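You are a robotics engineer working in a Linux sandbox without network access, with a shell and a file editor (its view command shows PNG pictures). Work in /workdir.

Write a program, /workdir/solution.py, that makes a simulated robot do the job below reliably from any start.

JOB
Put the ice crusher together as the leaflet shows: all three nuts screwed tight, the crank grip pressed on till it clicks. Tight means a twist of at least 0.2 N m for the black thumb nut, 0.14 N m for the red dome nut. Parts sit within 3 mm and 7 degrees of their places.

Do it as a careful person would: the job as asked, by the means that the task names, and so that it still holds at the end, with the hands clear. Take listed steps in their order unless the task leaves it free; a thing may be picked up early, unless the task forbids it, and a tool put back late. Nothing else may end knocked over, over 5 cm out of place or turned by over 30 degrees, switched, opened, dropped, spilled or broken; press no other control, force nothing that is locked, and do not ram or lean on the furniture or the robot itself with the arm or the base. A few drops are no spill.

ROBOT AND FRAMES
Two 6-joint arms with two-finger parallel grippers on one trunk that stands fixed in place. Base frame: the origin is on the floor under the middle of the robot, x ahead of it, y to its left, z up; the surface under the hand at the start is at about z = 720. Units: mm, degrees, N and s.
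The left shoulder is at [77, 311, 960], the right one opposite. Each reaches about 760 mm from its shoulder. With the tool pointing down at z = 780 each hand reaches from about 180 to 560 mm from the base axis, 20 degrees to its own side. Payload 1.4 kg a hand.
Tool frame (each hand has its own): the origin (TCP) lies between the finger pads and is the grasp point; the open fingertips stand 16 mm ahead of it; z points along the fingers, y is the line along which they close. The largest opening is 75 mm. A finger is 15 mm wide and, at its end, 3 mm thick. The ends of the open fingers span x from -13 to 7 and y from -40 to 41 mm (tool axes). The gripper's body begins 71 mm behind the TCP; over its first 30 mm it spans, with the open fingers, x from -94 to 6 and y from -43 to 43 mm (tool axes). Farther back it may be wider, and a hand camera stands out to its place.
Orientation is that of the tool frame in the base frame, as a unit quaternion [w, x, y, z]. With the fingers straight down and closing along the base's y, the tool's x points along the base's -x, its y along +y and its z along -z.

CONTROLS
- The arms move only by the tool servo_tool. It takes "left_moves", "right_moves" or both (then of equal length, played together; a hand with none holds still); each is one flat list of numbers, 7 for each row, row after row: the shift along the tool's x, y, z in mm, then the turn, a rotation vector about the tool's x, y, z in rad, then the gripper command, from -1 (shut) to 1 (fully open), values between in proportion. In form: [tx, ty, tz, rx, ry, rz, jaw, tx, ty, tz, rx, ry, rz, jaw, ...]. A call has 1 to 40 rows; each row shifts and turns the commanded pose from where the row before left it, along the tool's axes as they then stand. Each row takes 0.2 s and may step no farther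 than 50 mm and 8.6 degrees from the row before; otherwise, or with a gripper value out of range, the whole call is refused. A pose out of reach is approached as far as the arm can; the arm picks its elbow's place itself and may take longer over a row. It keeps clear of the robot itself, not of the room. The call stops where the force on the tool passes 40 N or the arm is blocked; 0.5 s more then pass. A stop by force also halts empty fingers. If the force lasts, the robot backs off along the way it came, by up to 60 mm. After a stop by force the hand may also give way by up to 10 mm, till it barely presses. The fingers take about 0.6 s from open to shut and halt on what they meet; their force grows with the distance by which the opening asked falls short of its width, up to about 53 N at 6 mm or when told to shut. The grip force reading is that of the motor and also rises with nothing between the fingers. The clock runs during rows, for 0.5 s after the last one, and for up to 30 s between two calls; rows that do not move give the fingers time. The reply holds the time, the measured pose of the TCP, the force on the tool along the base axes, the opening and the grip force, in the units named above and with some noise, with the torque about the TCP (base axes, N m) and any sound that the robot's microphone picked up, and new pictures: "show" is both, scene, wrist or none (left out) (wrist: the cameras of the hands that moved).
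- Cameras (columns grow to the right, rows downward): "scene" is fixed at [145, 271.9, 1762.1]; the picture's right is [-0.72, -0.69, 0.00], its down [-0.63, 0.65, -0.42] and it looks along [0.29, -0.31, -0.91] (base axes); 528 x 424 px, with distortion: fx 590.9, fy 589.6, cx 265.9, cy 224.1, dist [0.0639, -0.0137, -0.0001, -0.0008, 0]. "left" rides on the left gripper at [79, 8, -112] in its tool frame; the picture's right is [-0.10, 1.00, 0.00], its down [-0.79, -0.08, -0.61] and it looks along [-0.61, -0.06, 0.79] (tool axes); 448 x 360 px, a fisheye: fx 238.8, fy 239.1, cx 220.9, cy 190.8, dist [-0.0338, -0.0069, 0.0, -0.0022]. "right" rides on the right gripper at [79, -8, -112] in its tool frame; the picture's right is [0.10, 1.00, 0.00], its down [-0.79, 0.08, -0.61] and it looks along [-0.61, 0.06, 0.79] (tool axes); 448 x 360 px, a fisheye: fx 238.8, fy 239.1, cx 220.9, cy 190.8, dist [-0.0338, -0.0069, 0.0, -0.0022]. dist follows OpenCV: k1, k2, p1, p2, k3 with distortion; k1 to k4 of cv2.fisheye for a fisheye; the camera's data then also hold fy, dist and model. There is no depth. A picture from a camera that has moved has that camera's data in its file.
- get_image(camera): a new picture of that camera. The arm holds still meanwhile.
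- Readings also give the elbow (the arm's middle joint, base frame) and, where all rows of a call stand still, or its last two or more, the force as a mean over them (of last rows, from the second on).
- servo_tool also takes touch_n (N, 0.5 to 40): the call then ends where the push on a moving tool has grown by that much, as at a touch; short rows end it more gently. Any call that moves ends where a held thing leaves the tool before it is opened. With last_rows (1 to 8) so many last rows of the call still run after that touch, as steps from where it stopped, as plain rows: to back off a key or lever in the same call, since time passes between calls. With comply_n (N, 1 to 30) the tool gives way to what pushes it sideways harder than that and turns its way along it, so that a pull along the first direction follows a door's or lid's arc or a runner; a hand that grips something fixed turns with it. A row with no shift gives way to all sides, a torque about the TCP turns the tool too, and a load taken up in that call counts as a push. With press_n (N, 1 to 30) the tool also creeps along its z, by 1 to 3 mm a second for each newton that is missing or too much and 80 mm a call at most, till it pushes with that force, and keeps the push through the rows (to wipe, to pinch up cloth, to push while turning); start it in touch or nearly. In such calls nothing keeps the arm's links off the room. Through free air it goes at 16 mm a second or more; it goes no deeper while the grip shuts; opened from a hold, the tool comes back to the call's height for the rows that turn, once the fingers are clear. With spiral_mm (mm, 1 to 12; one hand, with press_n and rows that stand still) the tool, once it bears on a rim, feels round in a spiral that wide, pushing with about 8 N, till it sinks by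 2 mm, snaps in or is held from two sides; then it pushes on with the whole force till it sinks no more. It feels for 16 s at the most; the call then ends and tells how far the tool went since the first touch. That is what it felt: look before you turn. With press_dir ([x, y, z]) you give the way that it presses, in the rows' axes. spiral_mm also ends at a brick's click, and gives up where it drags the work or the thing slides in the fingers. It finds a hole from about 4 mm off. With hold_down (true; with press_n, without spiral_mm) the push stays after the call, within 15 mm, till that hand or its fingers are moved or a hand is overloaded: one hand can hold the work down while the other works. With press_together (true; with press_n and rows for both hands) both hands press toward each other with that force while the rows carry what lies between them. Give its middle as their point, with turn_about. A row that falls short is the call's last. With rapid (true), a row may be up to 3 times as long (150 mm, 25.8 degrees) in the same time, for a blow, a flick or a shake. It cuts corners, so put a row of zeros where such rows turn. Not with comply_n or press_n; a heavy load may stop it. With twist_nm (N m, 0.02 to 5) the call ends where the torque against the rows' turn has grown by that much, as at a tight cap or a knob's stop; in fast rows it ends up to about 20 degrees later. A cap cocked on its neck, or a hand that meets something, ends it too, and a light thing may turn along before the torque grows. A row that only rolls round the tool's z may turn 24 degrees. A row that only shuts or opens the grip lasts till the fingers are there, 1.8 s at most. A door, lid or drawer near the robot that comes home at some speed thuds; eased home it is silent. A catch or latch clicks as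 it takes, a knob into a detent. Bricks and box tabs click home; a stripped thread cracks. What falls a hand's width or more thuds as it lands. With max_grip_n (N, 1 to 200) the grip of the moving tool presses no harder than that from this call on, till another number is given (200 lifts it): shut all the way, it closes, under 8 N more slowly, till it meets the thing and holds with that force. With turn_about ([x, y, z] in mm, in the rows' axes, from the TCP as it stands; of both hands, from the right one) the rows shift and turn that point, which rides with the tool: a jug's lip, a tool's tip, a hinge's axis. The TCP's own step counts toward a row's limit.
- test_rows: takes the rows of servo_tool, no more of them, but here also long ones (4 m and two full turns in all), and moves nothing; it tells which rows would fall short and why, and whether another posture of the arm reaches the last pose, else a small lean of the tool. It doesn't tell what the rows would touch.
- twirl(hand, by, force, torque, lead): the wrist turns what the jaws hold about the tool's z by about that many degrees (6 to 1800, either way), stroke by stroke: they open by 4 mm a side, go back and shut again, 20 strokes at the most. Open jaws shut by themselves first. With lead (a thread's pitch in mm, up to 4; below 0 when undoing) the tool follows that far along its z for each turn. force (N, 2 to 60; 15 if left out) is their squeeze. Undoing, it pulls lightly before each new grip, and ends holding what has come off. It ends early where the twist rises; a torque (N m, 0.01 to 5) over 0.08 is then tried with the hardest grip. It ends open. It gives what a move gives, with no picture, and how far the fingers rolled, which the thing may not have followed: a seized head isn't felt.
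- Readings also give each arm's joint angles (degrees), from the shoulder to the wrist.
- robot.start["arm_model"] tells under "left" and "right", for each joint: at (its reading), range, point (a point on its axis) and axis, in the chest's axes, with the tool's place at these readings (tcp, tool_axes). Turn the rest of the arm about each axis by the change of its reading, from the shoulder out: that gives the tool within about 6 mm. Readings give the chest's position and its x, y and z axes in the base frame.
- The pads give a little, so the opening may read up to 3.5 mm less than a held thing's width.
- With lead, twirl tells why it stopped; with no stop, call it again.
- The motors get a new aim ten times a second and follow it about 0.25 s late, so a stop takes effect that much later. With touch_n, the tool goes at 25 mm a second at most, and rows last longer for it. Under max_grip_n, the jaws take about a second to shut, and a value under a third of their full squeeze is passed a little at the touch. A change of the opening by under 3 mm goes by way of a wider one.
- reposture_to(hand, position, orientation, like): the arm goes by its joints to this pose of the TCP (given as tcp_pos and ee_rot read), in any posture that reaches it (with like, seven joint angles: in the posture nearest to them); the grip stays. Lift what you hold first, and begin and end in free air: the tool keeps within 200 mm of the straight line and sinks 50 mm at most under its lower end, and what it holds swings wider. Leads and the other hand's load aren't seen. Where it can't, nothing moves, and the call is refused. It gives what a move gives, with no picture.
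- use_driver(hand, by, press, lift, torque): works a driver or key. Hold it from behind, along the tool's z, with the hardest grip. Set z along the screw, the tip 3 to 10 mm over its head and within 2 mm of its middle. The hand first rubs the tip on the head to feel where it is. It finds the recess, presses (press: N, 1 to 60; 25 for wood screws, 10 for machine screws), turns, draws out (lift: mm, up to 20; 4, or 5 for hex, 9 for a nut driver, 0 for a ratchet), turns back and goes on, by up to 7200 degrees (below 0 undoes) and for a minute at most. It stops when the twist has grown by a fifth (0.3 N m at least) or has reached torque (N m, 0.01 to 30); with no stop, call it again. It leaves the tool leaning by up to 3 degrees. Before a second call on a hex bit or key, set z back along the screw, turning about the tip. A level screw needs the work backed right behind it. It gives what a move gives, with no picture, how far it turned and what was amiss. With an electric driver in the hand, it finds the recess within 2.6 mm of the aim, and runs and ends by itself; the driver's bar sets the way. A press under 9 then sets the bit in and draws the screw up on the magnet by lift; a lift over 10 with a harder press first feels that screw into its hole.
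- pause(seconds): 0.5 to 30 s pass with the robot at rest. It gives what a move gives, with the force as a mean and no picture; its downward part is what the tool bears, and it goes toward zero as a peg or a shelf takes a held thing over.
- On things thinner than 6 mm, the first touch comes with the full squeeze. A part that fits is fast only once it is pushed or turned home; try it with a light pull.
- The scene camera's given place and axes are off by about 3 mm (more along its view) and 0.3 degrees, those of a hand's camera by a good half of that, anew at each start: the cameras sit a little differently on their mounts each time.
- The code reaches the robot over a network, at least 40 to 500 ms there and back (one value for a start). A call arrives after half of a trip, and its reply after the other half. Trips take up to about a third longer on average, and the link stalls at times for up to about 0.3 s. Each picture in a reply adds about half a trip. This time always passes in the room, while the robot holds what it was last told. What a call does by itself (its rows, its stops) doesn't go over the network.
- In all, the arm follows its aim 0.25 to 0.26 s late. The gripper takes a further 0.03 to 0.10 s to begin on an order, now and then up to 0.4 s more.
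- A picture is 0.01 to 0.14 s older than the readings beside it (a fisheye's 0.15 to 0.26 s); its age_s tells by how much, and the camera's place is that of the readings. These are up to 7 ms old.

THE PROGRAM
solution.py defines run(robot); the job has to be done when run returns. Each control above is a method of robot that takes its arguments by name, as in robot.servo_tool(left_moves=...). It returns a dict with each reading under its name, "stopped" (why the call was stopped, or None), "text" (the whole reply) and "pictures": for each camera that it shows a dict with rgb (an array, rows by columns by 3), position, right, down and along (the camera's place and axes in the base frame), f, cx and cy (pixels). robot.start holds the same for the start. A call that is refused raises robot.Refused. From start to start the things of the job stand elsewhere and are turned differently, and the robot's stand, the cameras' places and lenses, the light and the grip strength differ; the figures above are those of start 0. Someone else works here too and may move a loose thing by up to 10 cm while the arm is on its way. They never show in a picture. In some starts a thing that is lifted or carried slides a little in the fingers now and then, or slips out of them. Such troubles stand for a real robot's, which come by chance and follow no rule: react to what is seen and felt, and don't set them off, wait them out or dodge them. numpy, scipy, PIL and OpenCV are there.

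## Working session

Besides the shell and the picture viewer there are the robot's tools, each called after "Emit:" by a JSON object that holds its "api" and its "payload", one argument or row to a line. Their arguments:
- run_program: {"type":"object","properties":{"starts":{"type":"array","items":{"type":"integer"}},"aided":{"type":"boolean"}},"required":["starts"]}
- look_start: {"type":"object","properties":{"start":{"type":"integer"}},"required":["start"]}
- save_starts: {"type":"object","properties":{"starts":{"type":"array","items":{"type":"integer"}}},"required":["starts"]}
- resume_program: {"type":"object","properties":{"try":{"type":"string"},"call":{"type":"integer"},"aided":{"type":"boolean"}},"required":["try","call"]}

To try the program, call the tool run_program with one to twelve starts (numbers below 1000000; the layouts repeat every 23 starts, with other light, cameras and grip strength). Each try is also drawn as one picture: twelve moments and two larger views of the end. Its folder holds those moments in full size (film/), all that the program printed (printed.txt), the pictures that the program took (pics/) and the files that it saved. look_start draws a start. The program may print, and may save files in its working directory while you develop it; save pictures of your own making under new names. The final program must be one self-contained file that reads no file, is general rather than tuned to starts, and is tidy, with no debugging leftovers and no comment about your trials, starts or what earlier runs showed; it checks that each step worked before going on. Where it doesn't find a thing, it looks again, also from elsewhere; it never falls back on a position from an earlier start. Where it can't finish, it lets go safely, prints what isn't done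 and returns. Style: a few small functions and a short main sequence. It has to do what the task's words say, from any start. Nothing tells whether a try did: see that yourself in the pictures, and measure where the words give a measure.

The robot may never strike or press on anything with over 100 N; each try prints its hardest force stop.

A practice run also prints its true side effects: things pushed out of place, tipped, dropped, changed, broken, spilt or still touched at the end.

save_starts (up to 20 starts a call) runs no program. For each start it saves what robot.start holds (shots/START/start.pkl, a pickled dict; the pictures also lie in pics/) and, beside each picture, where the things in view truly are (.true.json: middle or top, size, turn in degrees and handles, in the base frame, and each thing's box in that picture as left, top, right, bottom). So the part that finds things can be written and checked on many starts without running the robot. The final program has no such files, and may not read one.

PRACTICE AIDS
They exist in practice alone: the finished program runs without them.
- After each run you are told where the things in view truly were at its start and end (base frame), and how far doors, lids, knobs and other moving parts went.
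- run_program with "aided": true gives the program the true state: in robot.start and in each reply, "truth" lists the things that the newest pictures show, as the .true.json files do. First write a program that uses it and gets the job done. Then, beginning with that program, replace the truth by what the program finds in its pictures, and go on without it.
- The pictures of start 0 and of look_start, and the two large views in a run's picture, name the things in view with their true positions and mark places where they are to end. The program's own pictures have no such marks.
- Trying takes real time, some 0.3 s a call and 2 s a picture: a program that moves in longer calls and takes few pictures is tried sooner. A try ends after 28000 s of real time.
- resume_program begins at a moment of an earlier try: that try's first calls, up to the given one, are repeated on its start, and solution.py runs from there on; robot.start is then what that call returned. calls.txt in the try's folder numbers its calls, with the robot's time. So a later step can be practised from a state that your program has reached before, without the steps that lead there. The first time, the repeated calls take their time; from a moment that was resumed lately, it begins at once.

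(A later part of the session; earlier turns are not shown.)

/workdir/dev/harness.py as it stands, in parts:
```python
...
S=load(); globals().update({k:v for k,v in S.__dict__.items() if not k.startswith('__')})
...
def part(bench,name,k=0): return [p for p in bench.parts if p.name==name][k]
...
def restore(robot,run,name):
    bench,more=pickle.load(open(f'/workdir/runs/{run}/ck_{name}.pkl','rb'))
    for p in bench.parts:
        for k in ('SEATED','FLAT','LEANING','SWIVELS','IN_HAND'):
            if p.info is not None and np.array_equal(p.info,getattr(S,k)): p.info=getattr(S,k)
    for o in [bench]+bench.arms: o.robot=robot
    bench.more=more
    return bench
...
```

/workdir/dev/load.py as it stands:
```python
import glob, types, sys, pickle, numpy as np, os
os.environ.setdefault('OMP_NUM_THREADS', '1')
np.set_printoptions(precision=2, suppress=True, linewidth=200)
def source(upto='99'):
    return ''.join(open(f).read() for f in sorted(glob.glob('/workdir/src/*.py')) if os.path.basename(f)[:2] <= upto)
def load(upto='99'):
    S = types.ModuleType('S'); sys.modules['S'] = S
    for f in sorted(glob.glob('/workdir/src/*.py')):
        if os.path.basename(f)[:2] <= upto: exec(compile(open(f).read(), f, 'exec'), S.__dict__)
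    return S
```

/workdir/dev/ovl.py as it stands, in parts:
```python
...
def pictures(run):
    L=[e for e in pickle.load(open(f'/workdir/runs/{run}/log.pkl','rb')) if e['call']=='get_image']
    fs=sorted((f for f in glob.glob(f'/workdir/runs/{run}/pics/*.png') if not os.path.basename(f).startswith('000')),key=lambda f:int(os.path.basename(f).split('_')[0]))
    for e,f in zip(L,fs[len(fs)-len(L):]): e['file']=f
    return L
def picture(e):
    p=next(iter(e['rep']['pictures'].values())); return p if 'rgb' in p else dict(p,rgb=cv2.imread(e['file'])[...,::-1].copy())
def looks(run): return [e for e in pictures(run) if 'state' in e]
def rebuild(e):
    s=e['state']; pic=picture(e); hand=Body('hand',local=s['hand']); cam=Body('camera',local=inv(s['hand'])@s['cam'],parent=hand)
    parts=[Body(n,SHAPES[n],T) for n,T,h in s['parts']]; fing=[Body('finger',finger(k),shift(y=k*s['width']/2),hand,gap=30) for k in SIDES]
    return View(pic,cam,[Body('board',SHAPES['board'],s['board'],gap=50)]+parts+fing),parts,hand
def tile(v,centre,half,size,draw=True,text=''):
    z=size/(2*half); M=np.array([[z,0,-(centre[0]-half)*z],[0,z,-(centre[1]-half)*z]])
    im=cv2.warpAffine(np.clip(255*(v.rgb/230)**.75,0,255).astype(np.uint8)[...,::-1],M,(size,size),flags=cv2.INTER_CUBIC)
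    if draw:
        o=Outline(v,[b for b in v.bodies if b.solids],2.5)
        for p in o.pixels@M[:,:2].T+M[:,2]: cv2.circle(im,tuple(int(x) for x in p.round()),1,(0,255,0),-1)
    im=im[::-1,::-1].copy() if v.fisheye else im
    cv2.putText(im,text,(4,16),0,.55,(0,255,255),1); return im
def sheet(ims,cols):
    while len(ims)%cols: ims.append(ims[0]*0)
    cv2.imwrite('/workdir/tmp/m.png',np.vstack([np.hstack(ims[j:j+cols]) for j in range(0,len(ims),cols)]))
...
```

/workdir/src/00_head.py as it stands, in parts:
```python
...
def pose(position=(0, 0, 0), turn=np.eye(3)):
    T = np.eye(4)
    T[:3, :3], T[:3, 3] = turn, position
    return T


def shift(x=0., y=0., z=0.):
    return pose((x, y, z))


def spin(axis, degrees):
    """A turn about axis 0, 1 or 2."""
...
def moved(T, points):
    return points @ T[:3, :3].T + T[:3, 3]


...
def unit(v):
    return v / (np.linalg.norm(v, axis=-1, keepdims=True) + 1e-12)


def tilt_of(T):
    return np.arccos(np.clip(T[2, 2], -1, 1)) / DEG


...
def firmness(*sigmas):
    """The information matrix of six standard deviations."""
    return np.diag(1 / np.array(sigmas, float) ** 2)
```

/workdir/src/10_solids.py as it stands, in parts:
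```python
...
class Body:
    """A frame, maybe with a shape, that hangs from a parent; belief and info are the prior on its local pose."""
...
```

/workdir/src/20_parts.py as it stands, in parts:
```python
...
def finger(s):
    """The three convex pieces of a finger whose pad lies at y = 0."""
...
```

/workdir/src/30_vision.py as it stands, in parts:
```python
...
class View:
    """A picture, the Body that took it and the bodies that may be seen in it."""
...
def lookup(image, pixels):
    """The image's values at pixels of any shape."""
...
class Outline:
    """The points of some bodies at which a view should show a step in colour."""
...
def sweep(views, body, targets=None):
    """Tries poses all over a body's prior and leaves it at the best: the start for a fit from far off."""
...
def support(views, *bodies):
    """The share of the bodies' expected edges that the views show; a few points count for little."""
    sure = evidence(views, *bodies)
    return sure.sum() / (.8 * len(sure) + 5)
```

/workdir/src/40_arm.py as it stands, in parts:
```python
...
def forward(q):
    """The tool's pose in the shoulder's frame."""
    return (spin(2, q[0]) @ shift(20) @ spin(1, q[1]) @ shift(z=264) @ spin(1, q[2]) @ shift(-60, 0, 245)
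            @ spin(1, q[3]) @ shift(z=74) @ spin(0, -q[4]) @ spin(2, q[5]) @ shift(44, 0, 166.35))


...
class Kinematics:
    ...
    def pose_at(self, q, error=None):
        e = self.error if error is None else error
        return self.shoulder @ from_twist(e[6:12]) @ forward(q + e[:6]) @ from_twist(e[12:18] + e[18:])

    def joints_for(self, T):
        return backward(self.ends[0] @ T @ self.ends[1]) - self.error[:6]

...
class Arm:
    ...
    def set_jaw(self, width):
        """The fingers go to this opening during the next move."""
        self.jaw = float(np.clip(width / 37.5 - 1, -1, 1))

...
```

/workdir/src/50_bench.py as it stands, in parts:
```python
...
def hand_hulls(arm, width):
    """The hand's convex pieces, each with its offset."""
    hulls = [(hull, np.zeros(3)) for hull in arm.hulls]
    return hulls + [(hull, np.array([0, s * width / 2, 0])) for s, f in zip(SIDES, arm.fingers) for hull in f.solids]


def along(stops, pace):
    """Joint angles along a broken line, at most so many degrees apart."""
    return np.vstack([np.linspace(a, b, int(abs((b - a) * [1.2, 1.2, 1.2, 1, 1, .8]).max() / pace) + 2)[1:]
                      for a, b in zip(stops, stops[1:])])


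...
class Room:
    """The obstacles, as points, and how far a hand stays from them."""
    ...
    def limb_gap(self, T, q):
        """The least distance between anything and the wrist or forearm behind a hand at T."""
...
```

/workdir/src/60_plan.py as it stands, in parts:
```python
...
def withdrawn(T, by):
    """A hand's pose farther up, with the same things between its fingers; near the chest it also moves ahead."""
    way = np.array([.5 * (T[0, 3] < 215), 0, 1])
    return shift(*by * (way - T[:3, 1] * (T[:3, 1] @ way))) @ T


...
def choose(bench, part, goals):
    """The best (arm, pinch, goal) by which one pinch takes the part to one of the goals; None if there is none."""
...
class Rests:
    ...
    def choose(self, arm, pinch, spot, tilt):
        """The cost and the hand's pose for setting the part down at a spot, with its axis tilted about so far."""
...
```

```bash
cd /workdir; python3 - <<'E'
import pickle,sys
sys.path.insert(0,'/workdir/dev')
from harness import *
def q_of(rep,side):
    j,m=rep[side+'_joint angles'],-1 if side=='left' else 1
    return np.array([m*j[0],j[1],j[3],j[4],m*(90-j[5]),m*j[6]])
for run in ('028_start23','028_start24','028_start26','028_start27','028_start28','028_start31'):
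    L=pickle.load(open(f'/workdir/runs/{run}/log.pkl','rb')); last=None; out=[]
    for e in L:
        if e['call']!='get_image':
            if last and e['kw'].get('max_grip_n')==200 and e['rep'][last['side']+'_width']<last['width']-5:
                H=last['hand']@inv(forward(lq))@forward(q_of(rep,last['side'])); name,T,_=last['parts'][last['sub']]; P=inv(T)@H; p=180-tilt_of(P)
                tip=moved(P,FINGERTIP)[:,2].min(); fw=unit(np.cross(P[:3,1],UP)); want=min(KINDS[name].tips,key=lambda t:abs(t-tip))
                if name in('bush','nut','dome','crank') and tilt_of(T)<45: out.append('%s p%.0f dz%.1f dr%.1f n%d'%(name[:2],p,tip-want,P[:3,3]@fw+1.5+p/20,n)+' MISS'*(e['rep'][last['side']+'_width']<1))
                last=None
            rep=e['rep']; n=n+1 if last else 0; continue
        s=e.get('state'); n=0
        if s and s['sub'] is not None and not s['parts'][s['sub']][2] and s['who']=='glance': last,lq=s,q_of(rep,s['side'])
        else: last=None
    print(run[-2:],' | '.join(out))
E
```

```text
23 bu p52 dz0.4 dr-2.0 n1 | bu p42 dz2.2 dr1.2 n3
24 bu p42 dz1.8 dr1.6 n4 MISS | bu p52 dz0.5 dr-0.0 n3 | bu p30 dz0.5 dr-0.3 n1 | nu p52 dz0.8 dr-0.4 n3 | nu p30 dz1.1 dr2.6 n4 | nu p30 dz2.0 dr1.4 n4 | cr p30 dz0.7 dr-1.3 n1 | do p30 dz0.0 dr-0.9 n2
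26 bu p31 dz1.4 dr2.3 n4 | nu p30 dz-0.6 dr0.6 n1 | nu p15 dz-0.2 dr0.9 n1
27 cr p15 dz-0.3 dr-0.3 n3 | bu p30 dz0.7 dr-2.1 n2 | nu p30 dz-0.2 dr-2.0 n3 | nu p28 dz-0.6 dr4.9 n1 | nu p30 dz0.5 dr-0.4 n2 | cr p30 dz0.7 dr-1.5 n1 | cr p42 dz1.0 dr-0.3 n1 | do p28 dz0.5 dr5.0 n2 | do p30 dz0.1 dr0.0 n4
28 bu p42 dz-0.2 dr-0.1 n1 | nu p30 dz1.4 dr0.9 n1 | nu p30 dz0.7 dr-0.3 n4 | cr p42 dz-0.7 dr0.6 n3 | cr p42 dz-1.1 dr-2.1 n1 | cr p52 dz0.2 dr1.0 n1 | cr p42 dz0.9 dr0.3 n1 | cr p42 dz0.4 dr-0.1 n2 | do p52 dz-0.8 dr1.1 n1 | do p42 dz-0.1 dr-0.6 n1
31 bu p42 dz1.7 dr-1.5 n4 | nu p28 dz1.5 dr5.3 n1 | nu p15 dz0.4 dr-0.4 n1 | nu p30 dz-0.5 dr-2.4 n1 | cr p42 dz0.7 dr-0.5 n1 | do p30 dz-2.3 dr-1.1 n1
```

```bash
cd /workdir; python3 dev/ovl.py 028_start24 127,132 half=80 raw=1 cols=4; cp tmp/m.png tmp/m1.png;  python3 dev/ovl.py 028_start26 300,302 half=110 raw=1 cols=4; python3 -c "
import cv2,numpy as np
cv2.imwrite('/workdir/tmp/m.png',np.vstack([cv2.imread('/workdir/tmp/m1.png'),cv2.imread('/workdir/tmp/m.png')]))"
```

```text
(no output)
```

View /workdir/tmp/m.png

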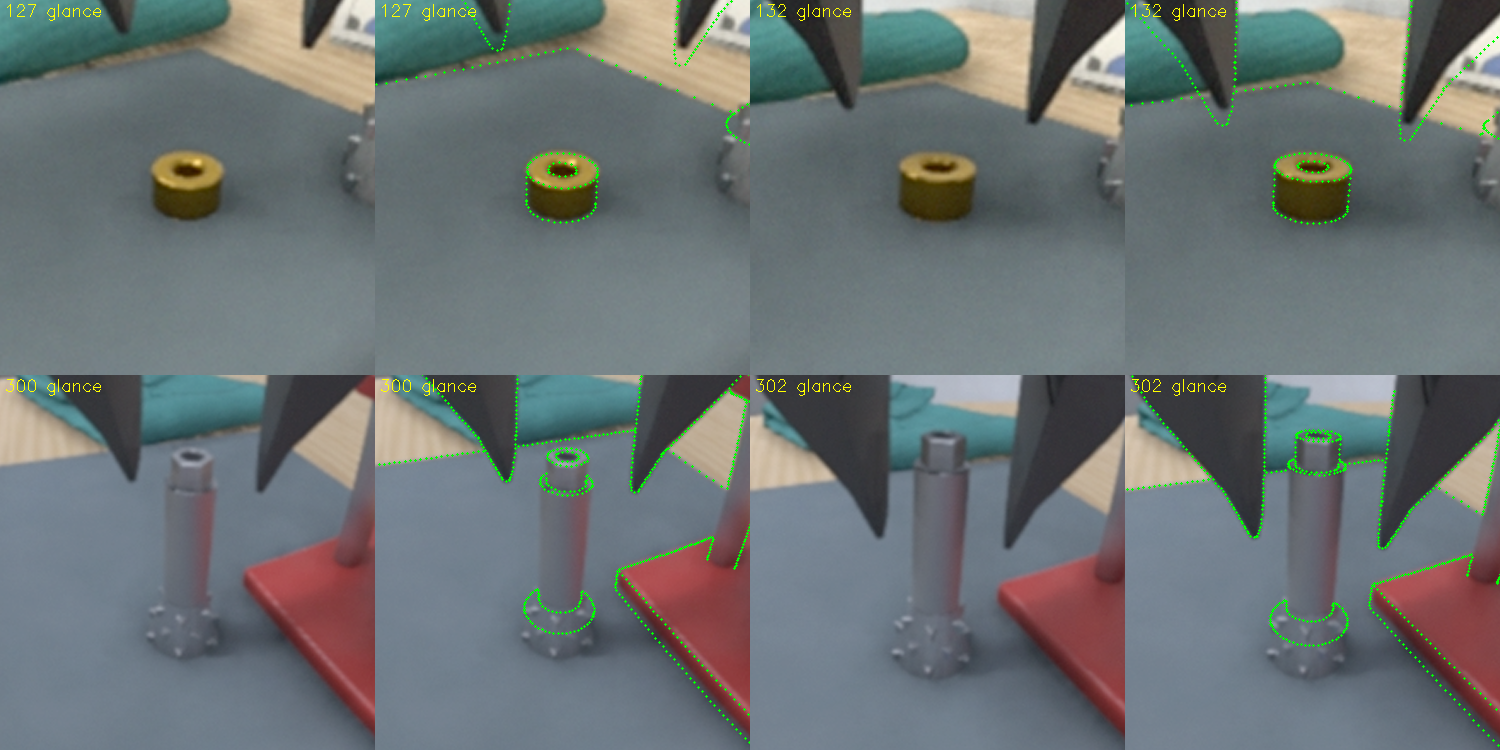

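```bash
cd /workdir; cat > dev/t_mount.py <<'E'
import sys; sys.path.insert(0,'/workdir/dev')
from ovl import *
def f1(v): return '['+' '.join('%4.1f'%x for x in np.ravel(v))+']'
def views_of(es,cam,hand):
    out=[]
    for e in es:
        w=e['shot']['width']; fing=[Body('finger',finger(k),shift(y=k*w/2),hand,gap=30) for k in SIDES]
        out.append(View(picture(e),cam,fing))
    return out
ims=[]
for run in sys.argv[1:]:
    L=[e for e in pictures(run) if 'shot' in e]
    for side in ('left','right'):
        E=[e for e in L if e['shot']['side']==side]; hand=Body('hand'); M0=E[0]['shot']['mount']; M=E[-1]['shot']['mount']
        free=[e for e in E[2:] if 'state' in e and not any(h for _,_,h in e['state']['parts'])]; free=free[::len(free)//8+1]
        cam=Body('camera',local=M0,parent=hand,info=firmness(2.5,2.5,2.5,.01,.01,.01)); vs=views_of(free,cam,hand); sweep(vs,cam); fit(vs,[cam],None,(6,4,2)); ref=cam.local; sup=np.mean([support([v],*v.bodies) for v in vs])
        cam=Body('camera',local=M0,parent=hand,info=firmness(2.5,2.5,2.5,.01,.01,.01)); vs=views_of(E[:2],cam,hand); sweep(vs,cam); fit(vs,[cam],None,(6,4,2)); new=cam.local
        print(run[-2:],side[0],len(free),'ref',f1((inv(M0)@ref)[:3,3]),'%.2f'%sup,'old-ref',f1((inv(ref)@M)[:3,3]),'new-ref',f1((inv(ref)@new)[:3,3]))
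        if run.endswith('24'):
            for T in (M0,M,ref): cam.local=T; ims.append(tile(vs[0],vs[0].centre,150,500,1,side))
if ims: sheet(ims,3)
E
python3 dev/t_mount.py 028_start23 028_start24 028_start26 028_start27 028_start28 028_start31
```

```text
23 l 8 ref [-0.9  0.9 -2.7] 0.36 old-ref [ 0.0 -0.3 -0.2] new-ref [ 0.1 -0.2 -0.4]
23 r 8 ref [ 1.6  1.4 -1.7] 0.44 old-ref [ 0.0 -0.2 -0.1] new-ref [-0.1 -0.2 -0.1]
24 l 7 ref [-0.7  1.6  0.6] 0.40 old-ref [ 0.0 -0.3  0.2] new-ref [ 0.1 -0.0 -0.3]
24 r 8 ref [ 0.7 -3.7  0.2] 0.45 old-ref [-0.3  4.0 -0.6] new-ref [-0.1 -0.1  0.2]Traceback (most recent call last):
  File "/workdir/dev/t_mount.py", line 16, in <module>
    cam=Body('camera',local=M0,parent=hand,info=firmness(2.5,2.5,2.5,.01,.01,.01)); vs=views_of(free,cam,hand); sweep(vs,cam); fit(vs,[cam],None,(6,4,2)); ref=cam.local; sup=np.mean([support([v],*v.bodies) for v in vs])
                                                                                                                ~~~~~^^^^^^^^
  File "/workdir/src/30_vision.py", line 174, in sweep
    stack = np.vstack(flows).reshape(-1, 6)
            ~~~~~~~~~^^^^^^^
    return _nx.concatenate(arrs, 0, dtype=dtype, casting=casting)
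           ~~~~~~~~~~~~~~~^^^^^^^^^^^^^^^^^^^^^^^^^^^^^^^^^^^^^^^
ValueError: need at least one array to concatenate
```

View /workdir/tmp/m.png

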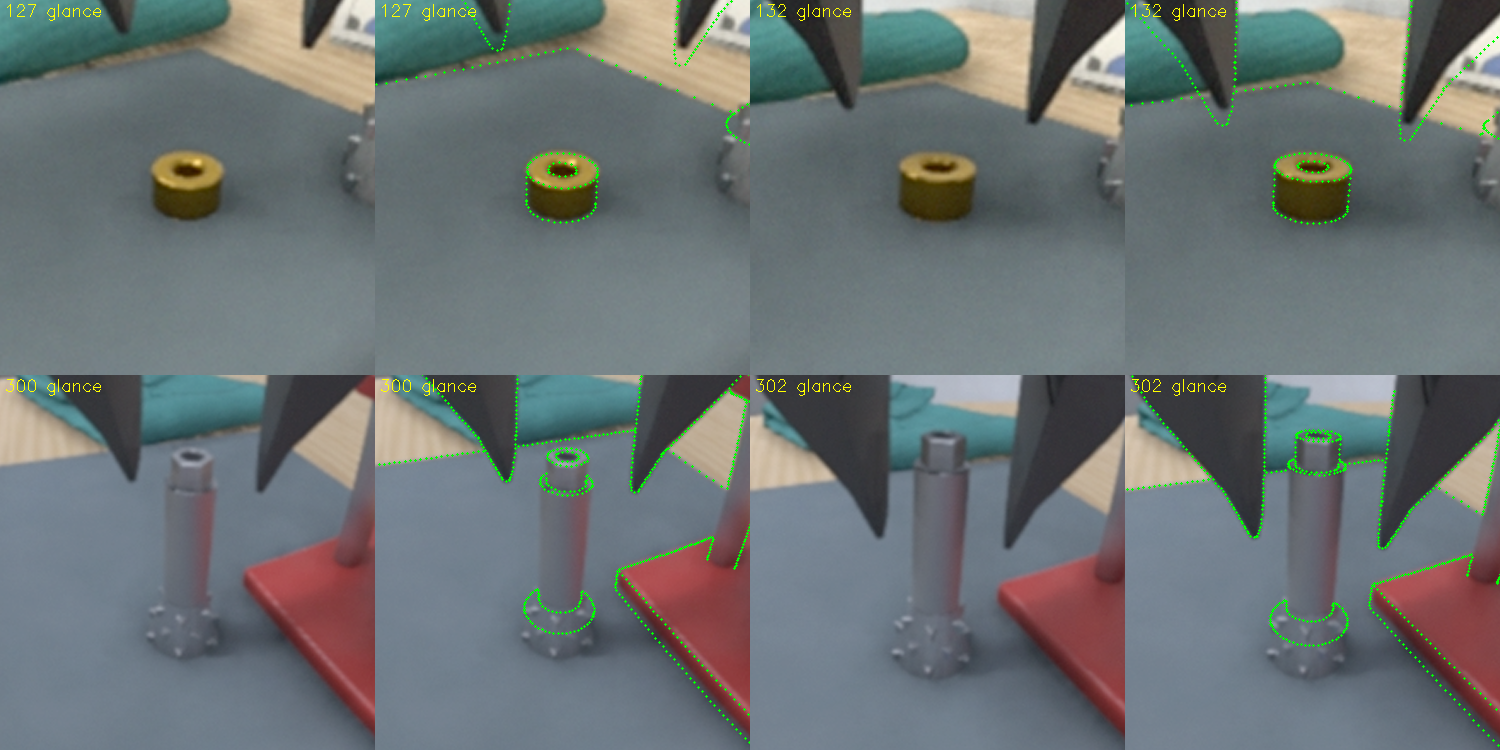

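```bash
cd /workdir; sed -i 's/free=free\[::len(free)\/\/8+1\]/free=free[::len(free)\/\/8+1] or E/' dev/t_mount.py; python3 dev/t_mount.py 028_start26 028_start27 028_start28 028_start31 $(ls runs | grep ^025) 2>&1 | cut -c1-100 | awk '{print}' | sed 's/ref \[/[/' | paste - - | cut -c1-190
```

```text
26 l 2 [ 0.5 -0.6 -5.3] 0.48 old-ref [-0.1  0.1 -0.1] new-ref [ 0.0  0.0  0.0]	26 r 8 [ 0.3  1.4 -2.5] 0.40 old-ref [ 0.0 -0.3  0.8] new-ref [-0.1  0.0  0.0]
27 l 8 [ 1.6  0.7  3.2] 0.43 old-ref [ 0.0 -0.0 -0.4] new-ref [ 0.0 -0.1 -0.1]	27 r 7 [ 1.7  0.7 -1.3] 0.35 old-ref [ 0.0 -0.4 -0.3] new-ref [-0.1 -0.2 -0.6]
28 l 8 [ 1.0  0.6  1.4] 0.38 old-ref [-0.0 -0.6  1.3] new-ref [-0.0 -0.7  1.5]	28 r 8 [ 1.7 -1.9 -0.7] 0.38 old-ref [ 0.0 -0.0 -0.4] new-ref [-0.0 -0.1 -0.1]
31 l 7 [ 0.2  0.0  2.9] 0.43 old-ref [ 0.0  0.1 -0.5] new-ref [ 0.1 -0.1 -0.1]	31 r 8 [-0.8  2.3  2.9] 0.41 old-ref [-0.0 -0.1 -0.9] new-ref [-0.0 -0.0 -0.8]
11 l 3 [ 2.1  0.3  0.7] 0.46 old-ref [ 0.0  0.2 -0.4] new-ref [-0.0  0.0  0.1]	11 r 3 [-0.0  0.9 -2.1] 0.46 old-ref [-0.0 -0.0  0.3] new-ref [-0.0  0.1  0.0]
14 l 3 [ 1.4 -0.0  1.4] 0.48 old-ref [ 0.0  0.0 -0.1] new-ref [ 0.0 -0.0  0.0]	14 r 5 [ 0.8 -0.8 -1.5] 0.42 old-ref [ 0.0  0.0  0.0] new-ref [ 0.0  0.0  0.0]
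16 l 3 [ 0.2 -1.4 -1.5] 0.50 old-ref [-0.0  0.1 -0.4] new-ref [ 0.0  0.0 -0.0]	16 r 3 [-0.1 -1.9 -2.1] 0.45 old-ref [ 0.0 -0.1  0.5] new-ref [-0.0  0.0  0.0]
17 l 2 [ 0.6 -0.2 -1.3] 0.49 old-ref [-0.0  0.2 -0.5] new-ref [ 0.0 -0.0  0.0]	17 r 6 [ 0.8 -1.8  0.3] 0.48 old-ref [ 0.0  0.2 -0.4] new-ref [ 0.0  0.0  0.0]
19 l 3 [ 1.7  1.5  0.8] 0.42 old-ref [ 0.0  0.1 -0.1] new-ref [ 0.0  0.0  0.1]	19 r 3 [-1.0 -0.5  3.5] 0.50 old-ref [-0.0  0.2 -0.4] new-ref [-0.0  0.0  0.1]
22 l 3 [-0.2  0.2 -1.2] 0.48 old-ref [-0.0  0.1 -0.3] new-ref [-0.0 -0.0  0.0]	22 r 3 [-1.0 -0.1 -3.0] 0.45 old-ref [ 0.0 -0.1  0.4] new-ref [-0.0 -0.0  0.1]
25 l 3 [ 0.3  0.7  0.3] 0.49 old-ref [-0.0  0.2 -0.5] new-ref [-0.0  0.0 -0.0]	25 r 3 [-0.8 -1.5  0.1] 0.45 old-ref [ 0.1 -0.1  0.3] new-ref [-0.0  0.0  0.0]
38 l 3 [ 1.8 -0.4  1.0] 0.42 old-ref [-0.0  0.1 -0.3] new-ref [-0.0  0.0  0.0]	38 r 3 [-0.6  1.5  1.1] 0.46 old-ref [-0.0  0.1  0.1] new-ref [-0.0  0.0  0.1]
t4 l 4 [-1.6  0.6 -1.2] 0.50 old-ref [-0.0  0.2 -0.4] new-ref [ 0.0 -0.0  0.0]	t4 r 2 [-0.9 -0.9 -0.1] 0.47 old-ref [ 0.0  0.0 -0.1] new-ref [-0.0 -0.0  0.1]
t5 l 4 [ 1.8  0.3 -2.0] 0.42 old-ref [-0.0 -0.2  0.5] new-ref [-0.0 -0.0 -0.0]	t5 r 4 [ 0.8 -0.6  1.7] 0.51 old-ref [ 0.0  0.3 -0.5] new-ref [-0.0  0.0  0.1]
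t6 l 2 [-0.7  1.2  1.9] 0.49 old-ref [ 0.0  0.2 -0.5] new-ref [-0.0  0.0 -0.0]	t6 r 6 [ 1.8  0.9  2.4] 0.50 old-ref [ 0.0  0.1 -0.2] new-ref [ 0.0  0.0 -0.0]
t8 l 5 [-0.6  0.7 -0.8] 0.45 old-ref [ 0.0  0.0  0.0] new-ref [ 0.0  0.0  0.1]	t8 r 1 [-0.4 -0.9  0.0] 0.42 old-ref [-0.0  0.1 -0.2] new-ref [-0.0 -0.0 -0.0]
```

```bash
cd /workdir; cat > dev/t_route.py <<'E'
import sys,time; sys.path.insert(0,'/workdir/dev')
from harness import *
b=restore(None,'028_start26',2); p=b.part('bush'); seat=Body('seat',local=shift(0,0,6),parent=b.part('housing'))
arm,G,goal=choose(b,p,[pose(seat.T[:3,3],b.part('stand').T[:3,:3])@spin(2,a) for a in TURNS]); arm.set_jaw(46)
goal=arm.model.joints_for(withdrawn(p.T@G,45)); room,hulls=Room(b),hand_hulls(arm,max(46,arm.width))
print(arm.q.round(),goal.round(),arm.hand.T[:3,3].round(),b.part('stand').T[:3,3].round(),(p.T@G)[:3,3].round())
for q in along([arm.q,goal],6): T=arm.model.pose_at(q); print(T[:3,3].round(),round(room.gap(hulls,T,25,True)),round(room.limb_gap(T,q)))
E
python3 dev/t_route.py
```

```text
[-10.  30.  74.  66.  -0.   7.] [  1.  19. 134.   2.   8. -12.] [ 453. -364.  947.] [ 455. -364.  729.] [ 392. -278.  748.]
[ 455. -357.  932.] 12 117
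[ 456. -349.  917.] 5 102
[ 455. -342.  902.] -2 88
[ 453. -334.  887.] -8 75
[ 450. -327.  873.] -9 64
[ 445. -319.  859.] -6 56
[ 439. -312.  846.] -3 51
[ 432. -304.  834.] 1 48
[ 424. -297.  822.] 6 47
[ 414. -290.  811.] 13 49
[ 403. -284.  802.] 20 52
[ 392. -278.  793.] 24 59
```

```bash
cd /workdir; cat dev/t_det7.py; cat dev/ed.py; cat dev/load.py; cat solution.py; cat dev/plan.py
```

```text
import sys; sys.path.insert(0,'/workdir/dev')
from t_det import *
def setup(run):
    n=int(run.split('start')[1]); b=Bench(Fake(n%23)); L=pictures(run)
    far=[frozen(b,e) for e in L[:4]]; near=[frozen(b,e,e['state']['hand']) for e in L[4:10]]
    return n,b,far,near
if __name__=='__main__':
    n,b,far,near=setup(sys.argv[1]); find_board(b,far); V=far+near
    for p in b.parts: p.put(b.board.T)
    for name in EASIEST_FIRST[:5]:
        p=b.part(name); detect(b,V,p); print(name,[(round(f.support,2),round(f.score,2),f.T[:3,3].round().tolist(),round(tilt_of(f.T))) for f in sorted(b.results,key=lambda f:-f.support)[:4]])
    ims=[]
    for v in V:
        c=v.project(np.array([[618,175,726.]]))[0]; ims.append(tile(v,c,40,300,False))
    sheet(ims,5)
def sub(f,a,b):
    f='/workdir/'+f if '/' in f else [p for p in __import__('glob').glob('/workdir/src/*.py') if f in p][0]
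    s=open(f).read(); assert s.count(a)==1,(f,s.count(a),a); open(f,'w').write(s.replace(a,b))
import glob, types, sys, pickle, numpy as np, os
os.environ.setdefault('OMP_NUM_THREADS', '1')
np.set_printoptions(precision=2, suppress=True, linewidth=200)
def source(upto='99'):
    return ''.join(open(f).read() for f in sorted(glob.glob('/workdir/src/*.py')) if os.path.basename(f)[:2] <= upto)
def load(upto='99'):
    S = types.ModuleType('S'); sys.modules['S'] = S
    for f in sorted(glob.glob('/workdir/src/*.py')):
        if os.path.basename(f)[:2] <= upto: exec(compile(open(f).read(), f, 'exec'), S.__dict__)
    return S
import sys; sys.path.insert(0,'/workdir/dev')
from tr import *
run=whole
"""offline run of the planner over layouts"""
import sys; sys.path.insert(0,'/workdir/dev')
from top import *
def f1(v): return '['+' '.join('%.0f'%x for x in np.ravel(v))+']'
def fake_take(b,arm,p,G):
    print(' %s:%s%.0f J3 %.0f'%(p.name,arm.side[0],180-tilt_of(G),arm.model.joints_for(p.T@G)[2]),end=''); p.put(inv(G),arm.hand,IN_HAND); arm.load=p
def fake_down(b,arm,T):
    p=arm.load; arm.hand.put(T); b.lay(p,settled(p,p.T)); arm.load=None; print(' DOWN',f1(p.T[:3,3]),'tilt %.0f'%tilt_of(p.T),end='')
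def fake_drag(b,st,berth):
    pl=choose(b,st,[berth]); print(' DRAG',f1(berth[:2,3]),'%.0f'%heading(berth[:2,0]),pl and (pl[0].side,round(180-tilt_of(pl[1])),pl[0].model.joints_for(st.T@pl[1]).round(),pl[0].model.joints_for(berth@pl[1]).round())); st.put(berth,None,FLAT)
S.take,S.set_down,S.drag=fake_take,fake_down,fake_drag
def go(n,spin_=0):
    b=bench_of(n); t0=time.process_time(); print('==',n,end='')
    for p in b.parts:
        if p.name not in WINGED: p.put(pose(p.T[:3,3],b.board.T[:3,:3]),None,FLAT)
    for t in truth_of(n):
        if t['tilt']>45:
            p=min(b.parts,key=lambda p:np.linalg.norm(p.T[:2,3]-t['centre'][:2])); b.lay(p,shift(*t['centre'])@spin(2,spin_ or {4:177,14:-66}.get(n,0))@spin(1,t['tilt'])@shift(z=-7.5))
    for name,x in STEPS:
        seat=Body('seat',local=shift(x,0,KINDS[name].seat),parent=b.part(KINDS[name].base))
        p=min((p for p in b.parts if p.name==name and p.parent is None),key=lambda p:np.linalg.norm(p.T-seat.T))
        try:
            if name=='cup': S.prepare(b)
            turns=(0,180) if name in('housing','hopper','crank') else TURNS
            arm,goal=S.fetch(b,p,[pose(seat.T[:3,3],b.part('stand').T[:3,:3])@spin(2,a) for a in turns])
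            print('/%.0f'%arm.model.joints_for(raised(goal,KINDS[name].entry)@inv(p.local))[2],end=''); arm.load=None
            seat.local=seat.local@spin(2,heading((inv(seat.T)@goal)[:2,0]))
        except Setback as e: print(' !!',e,end='')
        p.put(seat.local,seat.parent,SEATED)
        if name in TIGHT:
            s=choose_strokes(b,p,shift(*seat.T[:3,3])); print(' (%s%.0f %.0f)'%(s[0].side[0],180-tilt_of(s[1]),s[2]-s[3]) if s else ' !!NOSTROKE',end='')
    print(' cpu %.0f'%(time.process_time()-t0))
if __name__=='__main__':
    for n in sys.argv[1:]: go(int(n))
```

```bash
cd /workdir; cat > dev/t_steel.py <<'E'
import sys; sys.path.insert(0,'/workdir/dev')
from ovl import *
S.LOOKS['steel']=((175,178,186),(10,11,12))
for run in ('028_start23','028_start24','028_start26','028_start27','028_start28','028_start31'):
    R=collections.defaultdict(list)
    for e in looks(run):
        s=e['state']
        if s['who']!='glance' or s['parts'][s['sub']][0] not in('cup','ring','rotor','crank'): continue
        v,parts,hand=rebuild(e); p=parts[s['sub']]; o=Outline(v,[p],2)
        for k,sg in ((0,1),(1,-1)):
            m=(o.colours[k,:,0]<11)&(abs(o.colours[1-k,:,0]-76)<.5)
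            R[p.name].append(lookup(v.rgb,o.pixels[m]+2*sg*o.normals[m])-lookup(v.rgb,o.pixels[m]-2*sg*o.normals[m]))
    print(run[-2:],' | '.join('%s %s br%s'%(k,np.median(np.vstack(a),0).round().astype(int),np.percentile(np.vstack(a).mean(1),[15,85]).round().astype(int)) for k,a in sorted(R.items())))
E
python3 dev/t_steel.py
```

```text
numpy/_core/fromnumeric.py:3860: RuntimeWarning: Mean of empty slice.
  return _methods._mean(a, axis=axis, dtype=dtype,
numpy/_core/_methods.py:136: RuntimeWarning: invalid value encountered in divide
  ret = um.true_divide(
/workdir/dev/t_steel.py:13: RuntimeWarning: invalid value encountered in cast
  print(run[-2:],' | '.join('%s %s br%s'%(k,np.median(np.vstack(a),0).round().astype(int),np.percentile(np.vstack(a).mean(1),[15,85]).round().astype(int)) for k,a in sorted(R.items())))
Traceback (most recent call last):
  File "/workdir/dev/t_steel.py", line 13, in <module>
    print(run[-2:],' | '.join('%s %s br%s'%(k,np.median(np.vstack(a),0).round().astype(int),np.percentile(np.vstack(a).mean(1),[15,85]).round().astype(int)) for k,a in sorted(R.items())))
                   ~~~~~~~~~~^^^^^^^^^^^^^^^^^^^^^^^^^^^^^^^^^^^^^^^^^^^^^^^^^^^^^^^^^^^^^^^^^^^^^^^^^^^^^^^^^^^^^^^^^^^^^^^^^^^^^^^^^^^^^^^^^^^^^^^^^^^^^^^^^^^^^^^^^^^^^^^^^^^^^^^^^^^^^
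  File "/workdir/dev/t_steel.py", line 13, in <genexpr>
    print(run[-2:],' | '.join('%s %s br%s'%(k,np.median(np.vstack(a),0).round().astype(int),np.percentile(np.vstack(a).mean(1),[15,85]).round().astype(int)) for k,a in sorted(R.items())))
                                                                                            ~~~~~~~~~~~~~^^^^^^^^^^^^^^^^^^^^^^^^^^^^^^
IndexError: index -1 is out of bounds for axis 0 with size 0
```

```bash
cd /workdir; sed -i 's/for k,a in sorted(R.items())))/for k,a in sorted(R.items()) if len(np.vstack(a))))/' dev/t_steel.py; python3 dev/t_steel.py 2>&1 | tail -6
```

```text
23 cup [-1 -6 -7] br[-11  -1] | ring [ 9  0 -5] br[-14  15]
24 crank [-3 -6 -6] br[-17  19] | cup [12 11  6] br[-7 20] | rotor [6 2 2] br[-5 16]
26 cup [ 0 -3 -4] br[-15   5] | ring [-4 -5 -6] br[-13   6] | rotor [ -4 -10 -12] br[-23   4]
27 crank [15 14 13] br[-16 132] | cup [ -4  -9 -11] br[-19   1] | ring [ 0 -3 -4] br[-12  41] | rotor [9 8 7] br[-3 26]
28 crank [4 3 3] br[-15  18] | rotor [ 2 -1 -3] br[-15  13]
31 crank [5 3 3] br[-9 12] | cup [-6 -7 -8] br[-12  13] | rotor [-12 -19 -19] br[-18 -16]
```

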